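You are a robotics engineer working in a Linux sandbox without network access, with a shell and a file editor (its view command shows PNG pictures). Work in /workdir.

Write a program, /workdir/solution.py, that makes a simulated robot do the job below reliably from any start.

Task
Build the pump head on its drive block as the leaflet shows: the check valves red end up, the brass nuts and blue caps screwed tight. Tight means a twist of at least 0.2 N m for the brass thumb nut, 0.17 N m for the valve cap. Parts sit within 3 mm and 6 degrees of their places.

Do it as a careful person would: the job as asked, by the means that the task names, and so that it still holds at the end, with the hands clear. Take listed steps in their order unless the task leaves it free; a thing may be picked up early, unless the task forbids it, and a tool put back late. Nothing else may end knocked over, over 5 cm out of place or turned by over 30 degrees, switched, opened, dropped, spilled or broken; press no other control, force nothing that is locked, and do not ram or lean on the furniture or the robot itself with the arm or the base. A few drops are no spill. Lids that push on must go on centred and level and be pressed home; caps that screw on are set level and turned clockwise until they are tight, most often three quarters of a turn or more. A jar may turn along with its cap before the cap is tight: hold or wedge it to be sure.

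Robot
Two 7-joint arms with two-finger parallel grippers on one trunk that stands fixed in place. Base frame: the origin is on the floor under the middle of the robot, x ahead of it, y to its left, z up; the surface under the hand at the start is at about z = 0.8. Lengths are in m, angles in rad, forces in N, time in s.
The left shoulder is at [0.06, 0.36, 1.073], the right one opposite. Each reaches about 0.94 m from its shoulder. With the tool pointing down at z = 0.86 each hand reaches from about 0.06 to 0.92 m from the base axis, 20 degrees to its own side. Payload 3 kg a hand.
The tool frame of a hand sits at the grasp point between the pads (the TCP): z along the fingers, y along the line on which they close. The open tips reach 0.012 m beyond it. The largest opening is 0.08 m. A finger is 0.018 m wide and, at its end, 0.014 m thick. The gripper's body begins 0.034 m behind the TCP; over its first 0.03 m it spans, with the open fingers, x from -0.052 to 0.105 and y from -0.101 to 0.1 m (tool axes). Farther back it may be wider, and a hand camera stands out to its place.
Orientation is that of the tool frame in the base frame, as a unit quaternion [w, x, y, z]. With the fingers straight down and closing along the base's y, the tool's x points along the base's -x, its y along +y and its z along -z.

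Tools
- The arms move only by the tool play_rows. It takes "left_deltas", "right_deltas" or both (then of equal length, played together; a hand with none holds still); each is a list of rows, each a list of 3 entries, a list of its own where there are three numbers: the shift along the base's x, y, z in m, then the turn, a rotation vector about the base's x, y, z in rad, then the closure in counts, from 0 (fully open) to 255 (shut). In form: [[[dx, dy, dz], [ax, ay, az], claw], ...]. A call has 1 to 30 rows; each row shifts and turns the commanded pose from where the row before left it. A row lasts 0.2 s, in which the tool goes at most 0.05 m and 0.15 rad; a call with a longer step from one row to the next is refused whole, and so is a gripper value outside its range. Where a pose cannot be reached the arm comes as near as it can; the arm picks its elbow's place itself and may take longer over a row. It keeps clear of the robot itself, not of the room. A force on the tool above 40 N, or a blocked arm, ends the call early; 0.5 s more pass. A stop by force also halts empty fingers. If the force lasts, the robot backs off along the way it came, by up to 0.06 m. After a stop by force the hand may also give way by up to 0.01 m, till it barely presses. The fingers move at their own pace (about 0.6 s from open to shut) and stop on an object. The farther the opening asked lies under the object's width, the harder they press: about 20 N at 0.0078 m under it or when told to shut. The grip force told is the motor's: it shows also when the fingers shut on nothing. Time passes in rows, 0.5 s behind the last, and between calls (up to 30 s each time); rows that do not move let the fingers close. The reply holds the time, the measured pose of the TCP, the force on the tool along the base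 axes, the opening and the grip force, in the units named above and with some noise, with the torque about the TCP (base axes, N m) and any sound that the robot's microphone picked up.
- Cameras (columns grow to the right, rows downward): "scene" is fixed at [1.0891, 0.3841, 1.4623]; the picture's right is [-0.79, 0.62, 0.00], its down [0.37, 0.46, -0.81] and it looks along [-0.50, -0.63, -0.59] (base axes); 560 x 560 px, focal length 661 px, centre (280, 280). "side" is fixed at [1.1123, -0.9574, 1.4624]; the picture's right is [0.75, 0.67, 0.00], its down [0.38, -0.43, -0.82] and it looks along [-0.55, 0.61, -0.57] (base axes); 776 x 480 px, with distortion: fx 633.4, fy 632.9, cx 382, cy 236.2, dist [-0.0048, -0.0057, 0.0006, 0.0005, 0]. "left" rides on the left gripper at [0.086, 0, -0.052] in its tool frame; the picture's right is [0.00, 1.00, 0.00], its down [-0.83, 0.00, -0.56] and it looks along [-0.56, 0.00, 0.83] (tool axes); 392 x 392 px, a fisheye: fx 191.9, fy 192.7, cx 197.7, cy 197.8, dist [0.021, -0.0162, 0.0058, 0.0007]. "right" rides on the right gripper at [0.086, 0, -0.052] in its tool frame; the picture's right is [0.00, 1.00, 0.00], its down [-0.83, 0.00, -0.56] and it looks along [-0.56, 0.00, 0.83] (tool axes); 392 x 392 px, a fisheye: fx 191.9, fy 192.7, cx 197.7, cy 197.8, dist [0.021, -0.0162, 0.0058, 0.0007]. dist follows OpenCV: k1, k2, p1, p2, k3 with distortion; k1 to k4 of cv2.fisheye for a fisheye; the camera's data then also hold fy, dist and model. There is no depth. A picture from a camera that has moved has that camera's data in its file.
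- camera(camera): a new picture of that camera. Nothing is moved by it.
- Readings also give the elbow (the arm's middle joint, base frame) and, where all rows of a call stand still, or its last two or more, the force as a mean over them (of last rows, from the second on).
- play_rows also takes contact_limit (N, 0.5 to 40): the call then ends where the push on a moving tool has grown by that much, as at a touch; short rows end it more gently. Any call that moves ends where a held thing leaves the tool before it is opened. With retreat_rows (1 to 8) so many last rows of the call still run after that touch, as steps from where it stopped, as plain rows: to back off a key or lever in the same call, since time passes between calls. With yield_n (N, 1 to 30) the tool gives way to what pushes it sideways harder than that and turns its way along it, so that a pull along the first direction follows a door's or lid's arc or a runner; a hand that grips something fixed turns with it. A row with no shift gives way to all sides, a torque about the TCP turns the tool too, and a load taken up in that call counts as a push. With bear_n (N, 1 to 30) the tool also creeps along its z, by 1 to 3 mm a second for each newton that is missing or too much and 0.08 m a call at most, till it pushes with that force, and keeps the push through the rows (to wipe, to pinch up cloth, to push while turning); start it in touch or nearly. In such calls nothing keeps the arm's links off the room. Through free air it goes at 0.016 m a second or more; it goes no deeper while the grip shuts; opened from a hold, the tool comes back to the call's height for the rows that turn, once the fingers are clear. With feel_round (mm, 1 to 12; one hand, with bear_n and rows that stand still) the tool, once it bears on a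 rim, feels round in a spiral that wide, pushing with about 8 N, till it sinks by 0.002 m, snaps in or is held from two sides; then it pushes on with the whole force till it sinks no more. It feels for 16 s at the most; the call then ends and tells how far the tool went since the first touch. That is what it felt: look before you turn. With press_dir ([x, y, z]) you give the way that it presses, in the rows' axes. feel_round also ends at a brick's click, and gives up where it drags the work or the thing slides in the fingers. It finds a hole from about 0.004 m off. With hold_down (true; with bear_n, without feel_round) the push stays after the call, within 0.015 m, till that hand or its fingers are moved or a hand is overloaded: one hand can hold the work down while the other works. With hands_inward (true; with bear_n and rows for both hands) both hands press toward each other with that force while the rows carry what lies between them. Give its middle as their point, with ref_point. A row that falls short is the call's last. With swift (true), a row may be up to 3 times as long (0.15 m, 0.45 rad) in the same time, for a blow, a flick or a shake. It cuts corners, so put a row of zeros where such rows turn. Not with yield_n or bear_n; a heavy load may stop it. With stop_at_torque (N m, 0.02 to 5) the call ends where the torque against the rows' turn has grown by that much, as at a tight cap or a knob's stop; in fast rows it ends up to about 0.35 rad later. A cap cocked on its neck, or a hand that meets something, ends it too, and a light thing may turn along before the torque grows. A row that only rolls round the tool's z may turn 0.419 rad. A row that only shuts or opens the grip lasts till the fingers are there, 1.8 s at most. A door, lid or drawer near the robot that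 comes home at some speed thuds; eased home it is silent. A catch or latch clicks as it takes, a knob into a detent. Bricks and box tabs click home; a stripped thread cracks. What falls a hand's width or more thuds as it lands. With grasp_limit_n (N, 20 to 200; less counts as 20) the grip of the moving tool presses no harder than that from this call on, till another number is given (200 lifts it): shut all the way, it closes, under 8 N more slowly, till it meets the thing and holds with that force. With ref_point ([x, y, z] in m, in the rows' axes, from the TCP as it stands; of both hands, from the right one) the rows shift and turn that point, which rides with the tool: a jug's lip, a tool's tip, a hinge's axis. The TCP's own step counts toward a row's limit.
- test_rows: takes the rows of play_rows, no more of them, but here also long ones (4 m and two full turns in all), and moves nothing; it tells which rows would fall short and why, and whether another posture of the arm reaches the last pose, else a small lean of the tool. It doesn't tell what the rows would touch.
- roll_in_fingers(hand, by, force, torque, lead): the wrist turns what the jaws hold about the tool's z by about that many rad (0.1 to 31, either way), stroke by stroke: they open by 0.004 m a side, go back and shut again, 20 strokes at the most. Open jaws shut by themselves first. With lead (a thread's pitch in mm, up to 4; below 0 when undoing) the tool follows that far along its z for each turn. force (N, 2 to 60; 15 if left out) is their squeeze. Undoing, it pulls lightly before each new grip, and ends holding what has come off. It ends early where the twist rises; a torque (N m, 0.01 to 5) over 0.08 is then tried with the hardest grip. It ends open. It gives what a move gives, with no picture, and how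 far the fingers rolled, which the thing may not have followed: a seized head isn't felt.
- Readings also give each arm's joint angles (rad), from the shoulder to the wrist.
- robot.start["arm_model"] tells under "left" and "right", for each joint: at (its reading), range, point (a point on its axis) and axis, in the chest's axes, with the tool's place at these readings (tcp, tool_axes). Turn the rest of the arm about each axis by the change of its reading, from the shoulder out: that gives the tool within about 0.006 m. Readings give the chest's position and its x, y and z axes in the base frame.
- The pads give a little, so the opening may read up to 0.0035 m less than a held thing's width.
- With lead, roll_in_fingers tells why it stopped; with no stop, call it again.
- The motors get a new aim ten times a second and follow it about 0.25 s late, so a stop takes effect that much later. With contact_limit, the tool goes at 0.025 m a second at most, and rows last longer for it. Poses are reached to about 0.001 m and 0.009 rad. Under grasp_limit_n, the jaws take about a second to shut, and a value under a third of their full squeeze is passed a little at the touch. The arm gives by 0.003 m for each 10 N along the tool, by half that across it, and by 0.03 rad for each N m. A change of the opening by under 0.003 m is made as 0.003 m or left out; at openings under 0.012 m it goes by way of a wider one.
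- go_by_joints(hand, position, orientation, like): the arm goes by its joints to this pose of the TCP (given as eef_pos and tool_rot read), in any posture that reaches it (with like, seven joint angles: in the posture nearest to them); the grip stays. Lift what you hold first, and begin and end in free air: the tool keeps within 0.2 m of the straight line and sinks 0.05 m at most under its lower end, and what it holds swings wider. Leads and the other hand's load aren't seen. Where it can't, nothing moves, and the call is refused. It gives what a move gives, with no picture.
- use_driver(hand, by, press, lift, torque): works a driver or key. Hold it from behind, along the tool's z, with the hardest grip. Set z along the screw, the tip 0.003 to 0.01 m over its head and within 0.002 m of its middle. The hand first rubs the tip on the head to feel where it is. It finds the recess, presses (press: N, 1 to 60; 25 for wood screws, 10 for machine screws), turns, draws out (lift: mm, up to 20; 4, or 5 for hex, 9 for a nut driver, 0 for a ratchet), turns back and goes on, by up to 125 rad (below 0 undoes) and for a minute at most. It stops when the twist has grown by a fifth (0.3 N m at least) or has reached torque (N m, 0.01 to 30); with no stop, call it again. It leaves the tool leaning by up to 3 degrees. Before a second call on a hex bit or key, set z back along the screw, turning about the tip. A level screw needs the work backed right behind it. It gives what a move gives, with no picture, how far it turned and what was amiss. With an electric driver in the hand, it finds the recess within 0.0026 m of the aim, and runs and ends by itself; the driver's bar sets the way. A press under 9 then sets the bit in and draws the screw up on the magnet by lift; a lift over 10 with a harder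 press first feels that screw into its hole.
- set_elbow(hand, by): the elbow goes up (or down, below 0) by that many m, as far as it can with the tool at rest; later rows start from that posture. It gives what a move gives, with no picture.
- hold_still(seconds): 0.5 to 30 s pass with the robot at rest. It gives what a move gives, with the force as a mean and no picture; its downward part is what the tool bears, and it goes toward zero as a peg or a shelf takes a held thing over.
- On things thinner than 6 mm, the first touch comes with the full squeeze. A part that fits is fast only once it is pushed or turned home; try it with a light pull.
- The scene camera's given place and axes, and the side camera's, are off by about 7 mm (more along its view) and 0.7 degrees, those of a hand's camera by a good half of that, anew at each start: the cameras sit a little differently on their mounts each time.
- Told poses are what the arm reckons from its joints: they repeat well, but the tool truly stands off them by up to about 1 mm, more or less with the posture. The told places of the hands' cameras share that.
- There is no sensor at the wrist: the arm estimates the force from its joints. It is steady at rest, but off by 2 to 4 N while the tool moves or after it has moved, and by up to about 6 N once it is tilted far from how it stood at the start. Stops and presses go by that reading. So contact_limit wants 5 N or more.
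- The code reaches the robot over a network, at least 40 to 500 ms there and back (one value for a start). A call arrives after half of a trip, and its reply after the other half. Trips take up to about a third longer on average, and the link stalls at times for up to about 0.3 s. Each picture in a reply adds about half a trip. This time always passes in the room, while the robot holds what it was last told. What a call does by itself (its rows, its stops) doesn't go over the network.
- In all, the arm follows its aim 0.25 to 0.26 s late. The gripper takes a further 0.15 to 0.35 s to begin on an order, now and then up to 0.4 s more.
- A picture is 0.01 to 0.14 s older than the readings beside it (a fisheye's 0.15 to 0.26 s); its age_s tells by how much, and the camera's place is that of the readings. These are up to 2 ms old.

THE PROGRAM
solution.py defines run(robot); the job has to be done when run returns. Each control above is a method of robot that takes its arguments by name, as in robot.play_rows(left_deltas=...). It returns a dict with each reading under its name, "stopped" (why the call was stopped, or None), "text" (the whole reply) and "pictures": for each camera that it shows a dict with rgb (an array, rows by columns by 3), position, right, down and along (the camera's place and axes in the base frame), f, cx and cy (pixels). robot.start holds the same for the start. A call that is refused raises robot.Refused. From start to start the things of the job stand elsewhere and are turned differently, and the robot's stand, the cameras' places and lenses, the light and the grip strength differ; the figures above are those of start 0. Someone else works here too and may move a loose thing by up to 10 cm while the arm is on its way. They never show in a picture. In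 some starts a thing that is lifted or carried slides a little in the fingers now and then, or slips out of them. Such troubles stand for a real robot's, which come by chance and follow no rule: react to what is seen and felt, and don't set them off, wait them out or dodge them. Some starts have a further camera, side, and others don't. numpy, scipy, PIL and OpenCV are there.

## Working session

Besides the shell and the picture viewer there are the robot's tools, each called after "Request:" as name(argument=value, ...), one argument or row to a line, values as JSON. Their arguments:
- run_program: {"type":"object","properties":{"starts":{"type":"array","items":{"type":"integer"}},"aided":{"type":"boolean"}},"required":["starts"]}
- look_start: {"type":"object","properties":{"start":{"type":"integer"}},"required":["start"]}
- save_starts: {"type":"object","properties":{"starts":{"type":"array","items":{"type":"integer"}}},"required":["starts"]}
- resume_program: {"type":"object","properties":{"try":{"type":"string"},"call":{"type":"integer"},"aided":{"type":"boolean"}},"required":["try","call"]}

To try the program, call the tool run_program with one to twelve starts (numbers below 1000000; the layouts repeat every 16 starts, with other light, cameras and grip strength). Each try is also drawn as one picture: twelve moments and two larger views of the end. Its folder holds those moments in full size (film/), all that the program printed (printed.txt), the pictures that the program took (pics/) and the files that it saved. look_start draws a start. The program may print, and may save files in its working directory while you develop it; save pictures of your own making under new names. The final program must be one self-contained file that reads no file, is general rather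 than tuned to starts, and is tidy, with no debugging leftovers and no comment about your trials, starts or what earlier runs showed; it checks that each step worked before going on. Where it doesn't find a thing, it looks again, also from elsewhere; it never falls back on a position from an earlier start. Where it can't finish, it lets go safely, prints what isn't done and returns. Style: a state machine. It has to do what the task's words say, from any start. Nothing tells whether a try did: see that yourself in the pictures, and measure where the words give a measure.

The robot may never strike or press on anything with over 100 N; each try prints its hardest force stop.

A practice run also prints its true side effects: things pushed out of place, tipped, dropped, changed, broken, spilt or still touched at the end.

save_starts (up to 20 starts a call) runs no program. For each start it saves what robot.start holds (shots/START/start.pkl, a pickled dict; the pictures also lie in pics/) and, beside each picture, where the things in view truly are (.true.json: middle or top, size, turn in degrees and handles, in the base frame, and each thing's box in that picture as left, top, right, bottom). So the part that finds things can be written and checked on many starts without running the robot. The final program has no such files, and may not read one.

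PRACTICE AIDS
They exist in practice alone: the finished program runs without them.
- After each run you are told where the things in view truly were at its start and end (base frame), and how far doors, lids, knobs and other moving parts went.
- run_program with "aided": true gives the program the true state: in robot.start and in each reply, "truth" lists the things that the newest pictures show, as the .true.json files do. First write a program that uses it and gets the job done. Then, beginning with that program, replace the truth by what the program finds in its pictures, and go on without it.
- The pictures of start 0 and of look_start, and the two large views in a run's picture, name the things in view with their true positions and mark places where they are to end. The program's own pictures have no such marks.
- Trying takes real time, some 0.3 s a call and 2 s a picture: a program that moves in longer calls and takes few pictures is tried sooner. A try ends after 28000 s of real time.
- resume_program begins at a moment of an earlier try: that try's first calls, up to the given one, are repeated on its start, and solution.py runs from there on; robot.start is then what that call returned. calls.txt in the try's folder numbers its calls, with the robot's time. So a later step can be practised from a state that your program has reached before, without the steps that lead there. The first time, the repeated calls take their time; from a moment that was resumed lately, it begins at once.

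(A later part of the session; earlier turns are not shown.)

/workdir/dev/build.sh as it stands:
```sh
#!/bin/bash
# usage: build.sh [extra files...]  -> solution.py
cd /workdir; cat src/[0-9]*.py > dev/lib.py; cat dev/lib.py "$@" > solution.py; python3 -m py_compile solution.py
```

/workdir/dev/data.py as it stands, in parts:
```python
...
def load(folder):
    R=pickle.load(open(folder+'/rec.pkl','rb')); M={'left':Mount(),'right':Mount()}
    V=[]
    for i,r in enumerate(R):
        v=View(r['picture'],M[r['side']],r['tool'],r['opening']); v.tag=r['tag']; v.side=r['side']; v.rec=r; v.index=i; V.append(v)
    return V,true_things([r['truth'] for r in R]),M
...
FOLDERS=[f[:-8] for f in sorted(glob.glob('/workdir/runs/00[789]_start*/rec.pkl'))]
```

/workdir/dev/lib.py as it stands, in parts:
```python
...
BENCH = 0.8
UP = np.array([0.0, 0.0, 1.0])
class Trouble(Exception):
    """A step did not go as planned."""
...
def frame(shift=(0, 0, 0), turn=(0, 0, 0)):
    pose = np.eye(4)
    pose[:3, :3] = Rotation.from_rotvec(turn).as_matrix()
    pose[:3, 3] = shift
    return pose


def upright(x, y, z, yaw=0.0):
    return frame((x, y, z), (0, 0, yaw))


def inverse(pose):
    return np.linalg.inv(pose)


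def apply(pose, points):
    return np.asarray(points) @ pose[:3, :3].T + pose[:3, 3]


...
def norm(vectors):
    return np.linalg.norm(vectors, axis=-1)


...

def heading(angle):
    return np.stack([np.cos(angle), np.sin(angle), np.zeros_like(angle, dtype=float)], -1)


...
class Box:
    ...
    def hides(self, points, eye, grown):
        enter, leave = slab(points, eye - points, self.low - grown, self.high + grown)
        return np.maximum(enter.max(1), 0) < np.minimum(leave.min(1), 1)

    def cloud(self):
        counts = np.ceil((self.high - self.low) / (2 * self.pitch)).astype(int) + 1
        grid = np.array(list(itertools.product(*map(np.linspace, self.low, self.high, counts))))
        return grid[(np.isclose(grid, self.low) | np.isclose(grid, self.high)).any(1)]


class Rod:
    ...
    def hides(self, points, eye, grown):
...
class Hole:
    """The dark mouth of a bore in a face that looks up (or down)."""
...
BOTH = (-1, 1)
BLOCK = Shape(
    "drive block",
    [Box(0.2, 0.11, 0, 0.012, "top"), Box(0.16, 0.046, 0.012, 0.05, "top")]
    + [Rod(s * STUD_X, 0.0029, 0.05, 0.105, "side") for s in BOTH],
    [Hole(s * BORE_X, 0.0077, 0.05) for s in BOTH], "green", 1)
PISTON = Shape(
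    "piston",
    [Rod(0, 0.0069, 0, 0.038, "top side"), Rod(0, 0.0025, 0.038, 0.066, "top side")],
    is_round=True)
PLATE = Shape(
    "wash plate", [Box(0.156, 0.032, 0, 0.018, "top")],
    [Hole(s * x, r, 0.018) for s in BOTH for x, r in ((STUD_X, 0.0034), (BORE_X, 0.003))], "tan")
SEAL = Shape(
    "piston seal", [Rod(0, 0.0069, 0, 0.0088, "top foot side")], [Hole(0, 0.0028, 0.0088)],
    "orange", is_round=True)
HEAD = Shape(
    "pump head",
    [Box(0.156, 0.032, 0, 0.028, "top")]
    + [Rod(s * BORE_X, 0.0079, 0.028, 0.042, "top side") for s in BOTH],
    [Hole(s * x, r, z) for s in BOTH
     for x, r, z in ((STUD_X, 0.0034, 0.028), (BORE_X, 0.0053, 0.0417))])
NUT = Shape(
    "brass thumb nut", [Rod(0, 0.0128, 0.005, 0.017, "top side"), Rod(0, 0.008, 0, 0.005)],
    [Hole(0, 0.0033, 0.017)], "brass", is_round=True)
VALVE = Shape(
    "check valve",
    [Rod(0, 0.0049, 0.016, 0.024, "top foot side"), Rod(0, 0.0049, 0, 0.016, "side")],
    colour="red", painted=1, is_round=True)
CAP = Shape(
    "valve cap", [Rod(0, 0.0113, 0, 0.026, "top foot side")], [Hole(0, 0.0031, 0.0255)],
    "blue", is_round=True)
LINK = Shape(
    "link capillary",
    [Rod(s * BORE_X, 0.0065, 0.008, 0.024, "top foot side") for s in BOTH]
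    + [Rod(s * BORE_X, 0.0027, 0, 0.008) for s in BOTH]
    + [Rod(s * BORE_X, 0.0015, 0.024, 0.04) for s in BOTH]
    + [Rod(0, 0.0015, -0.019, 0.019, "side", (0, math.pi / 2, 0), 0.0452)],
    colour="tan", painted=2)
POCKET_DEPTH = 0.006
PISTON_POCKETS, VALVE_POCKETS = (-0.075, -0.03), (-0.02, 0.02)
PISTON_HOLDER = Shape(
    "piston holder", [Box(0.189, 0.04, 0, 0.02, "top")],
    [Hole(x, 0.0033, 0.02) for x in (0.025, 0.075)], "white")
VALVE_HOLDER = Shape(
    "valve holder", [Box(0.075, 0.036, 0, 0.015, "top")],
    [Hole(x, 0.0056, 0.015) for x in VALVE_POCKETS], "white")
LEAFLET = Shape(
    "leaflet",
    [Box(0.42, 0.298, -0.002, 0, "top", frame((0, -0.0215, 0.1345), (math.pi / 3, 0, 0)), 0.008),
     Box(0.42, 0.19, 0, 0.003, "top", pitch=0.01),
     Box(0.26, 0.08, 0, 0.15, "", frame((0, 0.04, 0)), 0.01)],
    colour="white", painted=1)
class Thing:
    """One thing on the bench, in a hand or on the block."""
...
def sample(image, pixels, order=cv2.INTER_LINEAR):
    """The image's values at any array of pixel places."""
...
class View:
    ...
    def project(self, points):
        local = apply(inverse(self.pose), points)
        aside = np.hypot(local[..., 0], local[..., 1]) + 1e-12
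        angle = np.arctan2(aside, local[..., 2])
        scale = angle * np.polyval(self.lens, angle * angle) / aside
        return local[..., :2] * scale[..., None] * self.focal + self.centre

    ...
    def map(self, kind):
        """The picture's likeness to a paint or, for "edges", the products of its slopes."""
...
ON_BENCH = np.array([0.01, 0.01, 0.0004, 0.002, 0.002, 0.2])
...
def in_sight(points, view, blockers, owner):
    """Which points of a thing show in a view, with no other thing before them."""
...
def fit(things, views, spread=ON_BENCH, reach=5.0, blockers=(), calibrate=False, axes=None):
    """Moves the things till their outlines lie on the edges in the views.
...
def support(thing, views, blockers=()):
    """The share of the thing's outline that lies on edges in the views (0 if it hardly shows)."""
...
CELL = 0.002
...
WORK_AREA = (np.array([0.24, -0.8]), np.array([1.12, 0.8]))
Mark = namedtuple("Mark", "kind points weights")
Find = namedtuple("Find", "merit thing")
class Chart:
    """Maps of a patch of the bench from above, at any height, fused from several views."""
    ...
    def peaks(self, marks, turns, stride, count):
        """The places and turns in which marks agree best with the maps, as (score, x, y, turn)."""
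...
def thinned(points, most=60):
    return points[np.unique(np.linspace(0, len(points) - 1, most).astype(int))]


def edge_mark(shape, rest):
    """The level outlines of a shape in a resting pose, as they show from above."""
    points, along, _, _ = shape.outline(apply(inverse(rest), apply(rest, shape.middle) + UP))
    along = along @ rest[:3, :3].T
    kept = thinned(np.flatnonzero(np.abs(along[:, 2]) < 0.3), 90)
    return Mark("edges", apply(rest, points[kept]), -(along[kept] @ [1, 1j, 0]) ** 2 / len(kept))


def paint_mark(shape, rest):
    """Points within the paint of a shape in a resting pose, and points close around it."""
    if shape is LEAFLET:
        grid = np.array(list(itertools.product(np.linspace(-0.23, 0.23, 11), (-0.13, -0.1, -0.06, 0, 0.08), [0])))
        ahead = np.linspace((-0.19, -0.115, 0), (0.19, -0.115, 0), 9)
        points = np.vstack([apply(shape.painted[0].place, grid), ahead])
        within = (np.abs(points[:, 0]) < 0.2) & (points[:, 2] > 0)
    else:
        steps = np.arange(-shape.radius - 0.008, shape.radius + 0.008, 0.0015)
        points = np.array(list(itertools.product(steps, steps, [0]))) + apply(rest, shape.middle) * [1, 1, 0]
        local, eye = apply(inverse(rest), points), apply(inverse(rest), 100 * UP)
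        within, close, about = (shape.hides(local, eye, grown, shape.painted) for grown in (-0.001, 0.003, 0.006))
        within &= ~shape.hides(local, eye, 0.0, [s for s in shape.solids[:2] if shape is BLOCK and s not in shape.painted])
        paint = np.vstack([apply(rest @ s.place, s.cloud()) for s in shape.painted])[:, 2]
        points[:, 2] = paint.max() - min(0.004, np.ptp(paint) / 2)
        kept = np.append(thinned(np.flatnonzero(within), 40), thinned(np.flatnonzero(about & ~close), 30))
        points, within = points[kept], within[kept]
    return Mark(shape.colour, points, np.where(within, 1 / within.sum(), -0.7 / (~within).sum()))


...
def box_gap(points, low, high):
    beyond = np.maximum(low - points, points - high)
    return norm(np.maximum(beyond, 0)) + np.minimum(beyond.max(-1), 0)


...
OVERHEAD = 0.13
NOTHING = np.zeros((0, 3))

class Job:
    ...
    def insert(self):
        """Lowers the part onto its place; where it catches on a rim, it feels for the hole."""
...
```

```bash
cd /workdir && mkdir -p old && cp -r src old/src_a && python3 - <<'E'
import re
p='src/30_find.py'; s=open(p).read()
a=s.index('def paint_mark(')
s=s[:a]+'''def top_of(solids, pose):
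    return max(apply(pose @ solid.place, solid.cloud())[:, 2].max() for solid in solids)


def paint_mark(shape, pose):
    """Points within the paint of a shape, as it shows from above, and points close around it."""
    if shape is LEAFLET:
        sheet = grid_of(np.linspace(-0.23, 0.23, 11), (-0.13, -0.1, -0.06, 0, 0.08), [0])
        ahead = np.linspace((-0.19, -0.115, 0), (0.19, -0.115, 0), 9)
        local = np.vstack([apply(shape.painted[0].place, sheet), ahead])
        points, within = apply(pose, local), (np.abs(local[:, 0]) < 0.2) & (local[:, 2] > 0)
    else:
        top, middle = top_of(shape.painted, pose), apply(pose, shape.middle)
        steps = np.arange(-shape.radius - 0.008, shape.radius + 0.008, 0.0015)
        points = grid_of(middle[0] + steps, middle[1] + steps, [BENCH - 1])
        local, eye = apply(inverse(pose), points), apply(inverse(pose), middle + 100 * UP)
        within, close, about = (shape.hides(local, eye, grown, shape.painted)
                                for grown in (-0.001, 0.003, 0.006))
        covers = [solid for solid in shape.solids if top_of([solid], pose) > top + 0.02]
        within &= ~shape.hides(local, eye, 0.0, covers)
        kept = np.append(thinned(np.flatnonzero(within), 40),
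                         thinned(np.flatnonzero(about & ~close), 30))
        points, within = points[kept], within[kept]
        points[:, 2] = top - 0.004
    return Mark(shape.colour, points, np.where(within, 1 / within.sum(), -0.7 / (~within).sum()))


def best_views(thing, views, blockers):
    """The views that show a thing from nearest by."""
    points = thinned(thing.cloud(), 20)
    worth = {view: in_sight(points, view, blockers, thing).mean() / norm(thing.middle - view.eye)
             for view in views}
    best = sorted(views, key=worth.get, reverse=True)[:8 if thing.shape is LEAFLET else 4]
    return [view for view in best if worth[view] > 0]


def paint_share(thing, views, blockers):
    """How well a thing's place in the views has its colour, against its surroundings."""
    kind, points, signs = paint_mark(thing.shape, thing.pose)
    total, weights = np.zeros(len(points)), np.full(len(points), 0.3)
    for view in views:
        weight = in_sight(points, view, blockers, thing) / norm(points - view.eye) ** 2
        total += weight * sample(view.map(kind), view.project(points))
        weights += weight
    return max(0.0, total / weights @ signs)


def rating(thing, views, blockers):
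    """From 0 to 1, how well the views show a thing at its pose, by its outline and its colour."""
    edges = support(thing, views, blockers)
    if thing.shape.colour is None:
        return edges
    return (edges ** 2 * paint_share(thing, views, blockers)) ** (1 / 3)


def try_guess(shape, pose, views, blockers, spread=ON_BENCH, reach=4.0):
    """Refines a guess at a thing's pose on the views, and rates it."""
    thing = Thing(shape, pose)
    views = best_views(thing, views, blockers)
    if not views:
        return Find(0.0, thing)
    fit([thing], views, spread, reach, blockers)
    return Find(rating(thing, views, blockers), thing)


def spot(shape, chart, count, rest=np.eye(4), reach=4.0):
    """The likeliest places of a shape that rests on the bench, each refined and rated."""
    marks = [edge_mark(shape, rest)] + ([paint_mark(shape, rest)] if shape.colour else [])
    extent = norm(marks[0].points[:, :2]).max()
    stride = 1 + int(extent / 0.06)
    standing = abs(rest[2, 2]) > 0.9
    circle = math.pi if standing and shape is not LEAFLET else math.tau
    steps = 1 if standing and shape.is_round else math.ceil(circle * extent / (1.5 * stride * CELL))
    finds = []
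    for score, x, y, turn in chart.peaks(marks, np.arange(steps) * circle / steps, stride, count):
        merit, thing = try_guess(shape, upright(x, y, BENCH, turn) @ rest, chart.views,
                                 chart.blockers, reach=reach)
        finds.append(Find((merit ** 3 * score / len(marks)) ** 0.25, thing))
    return finds


def best_of(finds):
    return max(finds, key=lambda find: find.merit, default=Find(0.0, None))
'''
s=s.replace("points = grid_of(middle[0] + steps, middle[1] + steps, [BENCH - 1])","points = grid_of(middle[0] + steps, middle[1] + steps, [middle[2] - shape.radius])")
open(p,'w').write(s)
p='src/00_head.py'; s=open(p).read()
s=s.replace('''def heading(angle):''','''def grid_of(*axes):
    return np.array(list(itertools.product(*axes)))


def heading(angle):''')
open(p,'w').write(s)
E
cat > src/35_scene.py <<'E'

# ---------------------------------------------------------------------------- what is known

STOCK = {PISTON_HOLDER: 1, VALVE_HOLDER: 1, PLATE: 1, HEAD: 1, CAP: 2, NUT: 2, LINK: 1, SEAL: 2,
         VALVE: 2, PISTON: 2}
POCKETS = {PISTON: (PISTON_HOLDER, (-0.075, -0.03, 0.03, 0.075)),
           VALVE: (VALVE_HOLDER, (-0.02, 0.02))}
POCKET_FLOOR = 0.006
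CLOSE_UP = np.array([0.003, 0.003, 0.001, 0.002, 0.002, 0.05])
SEEN = 0.42  # the rating from which a thing counts as seen
NOTHING = np.zeros((0, 3))


def overlap(a, b):
    """Whether the middle of one thing lies over the other."""
    return any(box_gap(apply(inverse(two.pose), np.append(one.middle[:2], two.middle[2])),
                       two.shape.low, two.shape.high) < 0.004 for one, two in ((a, b), (b, a)))


class Scene:
    """The things that have been found, with their poses."""

    def __init__(self):
        self.things = []

    def all_of(self, shape):
        return [thing for thing in self.things if thing.shape is shape]

    @property
    def block(self):
        return self.all_of(BLOCK)[0]

    def missing(self):
        return [shape for shape in STOCK if len(self.all_of(shape)) < STOCK[shape]]

    def others(self, *things):
        return [thing for thing in self.things if thing not in things]

    def cloud(self, *but):
        return np.vstack([NOTHING] + [thing.cloud() for thing in self.others(*but)])

    def move(self, thing, pose):
        """Notes a new pose.  The fitted parts go along with the block."""
        for part in self.things:
            if part.fitted and thing.shape is BLOCK:
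                part.pose = pose @ inverse(thing.pose) @ part.pose
        thing.pose = pose

    def measure(self, thing, views, spread=CLOSE_UP):
        """Refines a thing's pose.  Tells whether the views show it there."""
        merit, found = try_guess(thing.shape, thing.pose, views, self.others(thing), spread, 5.0)
        note("measure", thing, found, merit, views)
        if merit > SEEN:
            self.move(thing, found.pose)
        return merit > SEEN

    def find_block(self, views, area):
        merit, found = best_of(spot(BLOCK, Chart(views, *area), 3, reach=8))
        note("block", merit, found)
        if merit < 0.25:
            raise Trouble("the drive block is not to be seen")
        return found

    def find_landmarks(self, views):
        """Finds the block and the leaflet, and roughly calibrates the cameras on the block."""
        block = self.find_block(views, WORK_AREA)
        for reach in (8, 4):
            fit([block], views, reach=reach, calibrate=True)
        finds = spot(LEAFLET, Chart(views, *WORK_AREA), 5, reach=10)
        merit, leaflet = best_of(Find(support(thing, best_views(thing, views, [])), thing)
                                 for _, thing in finds)
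        note("leaflet", merit, leaflet)
        if merit < 0.5:
            raise Trouble("the leaflet is not to be seen")
        self.things = [block, leaflet]

    def check_stock(self, views, area):
        """Follows the block if it has been moved, and forgets loose things that are gone."""
        for thing in self.others(*self.all_of(LEAFLET)):
            within = (area[0] < thing.middle[:2]).all() and (thing.middle[:2] < area[1]).all()
            if thing.fitted or not within or not best_views(thing, views, self.things):
                continue
            if self.measure(thing, views):
                continue
            if thing.shape is BLOCK:
                pose = self.find_block(views, (area[0] - 0.1, area[1] + 0.1)).pose
                flipped = (pose[:3, 0] @ thing.pose[:3, 0]) < 0
                self.move(thing, pose @ upright(0, 0, 0, math.pi * flipped))
            else:
                self.things.remove(thing)

    def in_pockets(self, shape, views):
        holder, pockets = POCKETS.get(shape, (None, ()))
        return [try_guess(shape, thing.pose @ frame((x, 0, POCKET_FLOOR)), views, self.things, CLOSE_UP)
                for thing, x in itertools.product(self.all_of(holder), pockets)]

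    def take_stock(self, views, area):
        """Looks in the views for what is missing, the larger things first."""
        chart = Chart(views, *area, self.all_of(BLOCK) + self.all_of(LEAFLET))
        for shape in self.missing():
            finds = [find for find in spot(shape, chart, STOCK[shape] + 5)
                     if not any(overlap(find.thing, thing) for thing in self.things)]
            finds = sorted(finds + self.in_pockets(shape, views), key=lambda find: -find.merit)
            note("stock", shape, finds)
            for merit, found in finds:
                known = self.all_of(shape)
                if merit > SEEN and len(known) < STOCK[shape] and not any(
                        overlap(found, thing) for thing in known):
                    self.things.append(found)
E
python3 - <<'E'
p='/workdir/src/10_shapes.py'; s=open(p).read()
s=s.replace('''POCKET_DEPTH = 0.006
PISTON_POCKETS, VALVE_POCKETS = (-0.075, -0.03), (-0.02, 0.02)
''','').replace("[Hole(x, 0.0056, 0.015) for x in VALVE_POCKETS]","[Hole(s * 0.02, 0.0056, 0.015) for s in BOTH]")
s=s.replace("grid = np.array(list(itertools.product(*map(np.linspace, self.low, self.high, counts))))","grid = grid_of(*map(np.linspace, self.low, self.high, counts))")
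open(p,'w').write(s)
E
sed -i 's/^NOTHING = np.zeros((0, 3))$//; s/^CLOSE_UP = .*$//' src/60_job.py; dev/build.sh
cat > dev/d3.py <<'E'
"""whole survey on stored views"""
import sys; sys.path.insert(0,'/workdir/dev')
from data import *
import lib,time
for f in FOLDERS[int(sys.argv[1]):int(sys.argv[2])]:
    V,T,M=load(f); t=time.time(); out=[]
    def err(th):
        d=min([norm((th.middle-q.middle)) for q in T if q.shape is th.shape] or [9]); return d
    def note(kind,*a):
        if kind=='stock': out.append(a[0].name[-6:]+' '+' '.join((f'[{m:.2f} {err(th)*1e3:.0f}]' if err(th)<.012 else f'({m:.2f})') for m,th in a[1][:STOCK[a[0]]+2]))
        else: out.append(f'{kind} {a[0]:.2f} {err(a[1])*1e3:.0f}')
    lib.note=note
    S=Scene(); S.find_landmarks([v for v in V if v.tag=='high'])
    for side in M:
        for reach in (9,3): fit([S.block],[v for v in V if v.side==side and v.tag=='cal'],reach=reach,blockers=S.things,calibrate=True)
    S.take_stock([v for v in V if v.tag in sys.argv[3]],WORK_AREA)
    print(f[-10:],f'{time.time()-t:.0f}s missing',[s.name for s in S.missing()],'\n   ','; '.join(out),flush=True)
E
export OMP_NUM_THREADS=1; (timeout 500 python3 dev/d3.py 0 4 cal,low > /tmp/a.txt 2>&1 &) ; timeout 500 python3 dev/d3.py 4 8 cal,low; sleep 5; cat /tmp/a.txt
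```

```text
008_start3 16s missing [] 
    block 0.33 9; leaflet 0.76 1; holder [0.73 1] (0.39) (0.32); holder [0.81 1] (0.49) (0.48);  plate [0.70 1] (0.27) (0.17); p head [0.64 1] (0.36) (0.35); ve cap [0.72 1] [0.71 1] (0.15) (0.11); mb nut [0.77 1] [0.73 1]; illary [0.65 1]; n seal [0.66 1] [0.66 1] (0.12);  valve [0.62 1] [0.62 1] (0.01) (0.00); piston [0.62 2] [0.61 2] (0.13) (0.10)
008_start5 16s missing [] 
    block 0.51 4; leaflet 0.79 3; holder [0.81 1] (0.49) (0.45); holder [0.80 1] (0.45) (0.42);  plate [0.73 1] (0.11); p head [0.70 1] (0.38) (0.37); ve cap [0.73 1] [0.71 1] (0.11) (0.00); mb nut [0.79 0] [0.78 1]; illary [0.67 1]; n seal [0.66 1] [0.65 1] (0.11);  valve [0.74 1] [0.64 1] (0.02) (0.00); piston [0.62 1] [0.61 1] (0.20) (0.16)
008_start7 15s missing [] 
    block 0.49 3; leaflet 0.76 1; holder [0.77 1] (0.42) (0.32); holder [0.80 1] (0.47) (0.47);  plate [0.67 2] (0.33); p head [0.64 1] (0.36) (0.34); ve cap [0.72 2] [0.66 1] (0.07) (0.00); mb nut [0.74 1] [0.74 1]; illary [0.61 2] (0.30); n seal [0.72 0] [0.70 2] (0.01) (0.00);  valve [0.68 1] [0.62 2] (0.01) (0.00); piston [0.60 2] [0.60 2] (0.21) (0.11)
008_start9 15s missing [] 
    block 0.59 5; leaflet 0.78 3; holder [0.68 2] (0.49) (0.45); holder [0.76 1] (0.45) (0.43);  plate [0.75 2] (0.20); p head [0.66 2] (0.36) (0.35); ve cap [0.67 2] [0.66 2] (0.14) (0.00); mb nut [0.76 2] [0.68 1]; illary [0.63 2]; n seal [0.68 2] [0.59 2] (0.09) (0.00);  valve [0.69 2] [0.57 1] (0.00) (0.00); piston [0.61 1] [0.54 2] (0.09) (0.08)
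007_start6 15s missing [] 
    block 0.57 2; leaflet 0.75 0; holder [0.63 0] (0.48) (0.46); holder [0.79 1] (0.45) (0.40);  plate [0.72 1] (0.12) (0.04); p head [0.62 2] (0.37) (0.34); ve cap [0.69 1] [0.68 1] (0.12) (0.09); mb nut [0.72 0] [0.71 2]; illary [0.69 1] (0.31) (0.30); n seal [0.67 0] [0.64 0] (0.10) (0.00);  valve [0.67 1] [0.60 0] (0.00) (0.00); piston [0.63 1] [0.57 2] (0.16) (0.10)
008_start0 16s missing [] 
    block 0.62 2; leaflet 0.78 1; holder [0.75 2] (0.44) (0.42); holder [0.83 1] (0.48) (0.46);  plate [0.75 1] (0.19); p head [0.71 1] (0.39) (0.36); ve cap [0.73 1] [0.69 1] (0.18) (0.18); mb nut [0.76 1] [0.71 1]; illary [0.61 1] (0.27) (0.27); n seal [0.69 1] [0.56 2] (0.12) (0.10);  valve [0.67 1] [0.66 1] (0.02) (0.00); piston [0.62 1] [0.60 2] (0.21) (0.14)
008_start1 15s missing [] 
    block 0.59 3; leaflet 0.79 3; holder [0.78 2] (0.41) (0.39); holder [0.77 1] (0.40) (0.40);  plate [0.74 2] (0.23) (0.16); p head [0.68 1] (0.37) (0.36); ve cap [0.67 2] [0.66 1] (0.00) (0.00); mb nut [0.73 1] [0.72 1]; illary [0.65 1]; n seal [0.64 1] [0.62 1] (0.09);  valve [0.67 1] [0.60 1] (0.00) (0.00); piston [0.57 1] [0.53 1] (0.19) (0.15)
008_start2 15s missing [] 
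    block 0.61 5; leaflet 0.75 2; holder [0.80 1] (0.52) (0.51); holder [0.82 1] (0.52) (0.48);  plate [0.66 2] (0.16) (0.16); p head [0.62 1] (0.35) (0.34); ve cap [0.71 1] [0.70 1] (0.11) (0.00); mb nut [0.80 1] [0.67 1]; illary [0.68 2] (0.31) (0.31); n seal [0.75 0] [0.68 2] (0.09) (0.06);  valve [0.68 1] [0.68 2] (0.00) (0.00); piston [0.60 2] [0.53 2] (0.16) (0.15)
```

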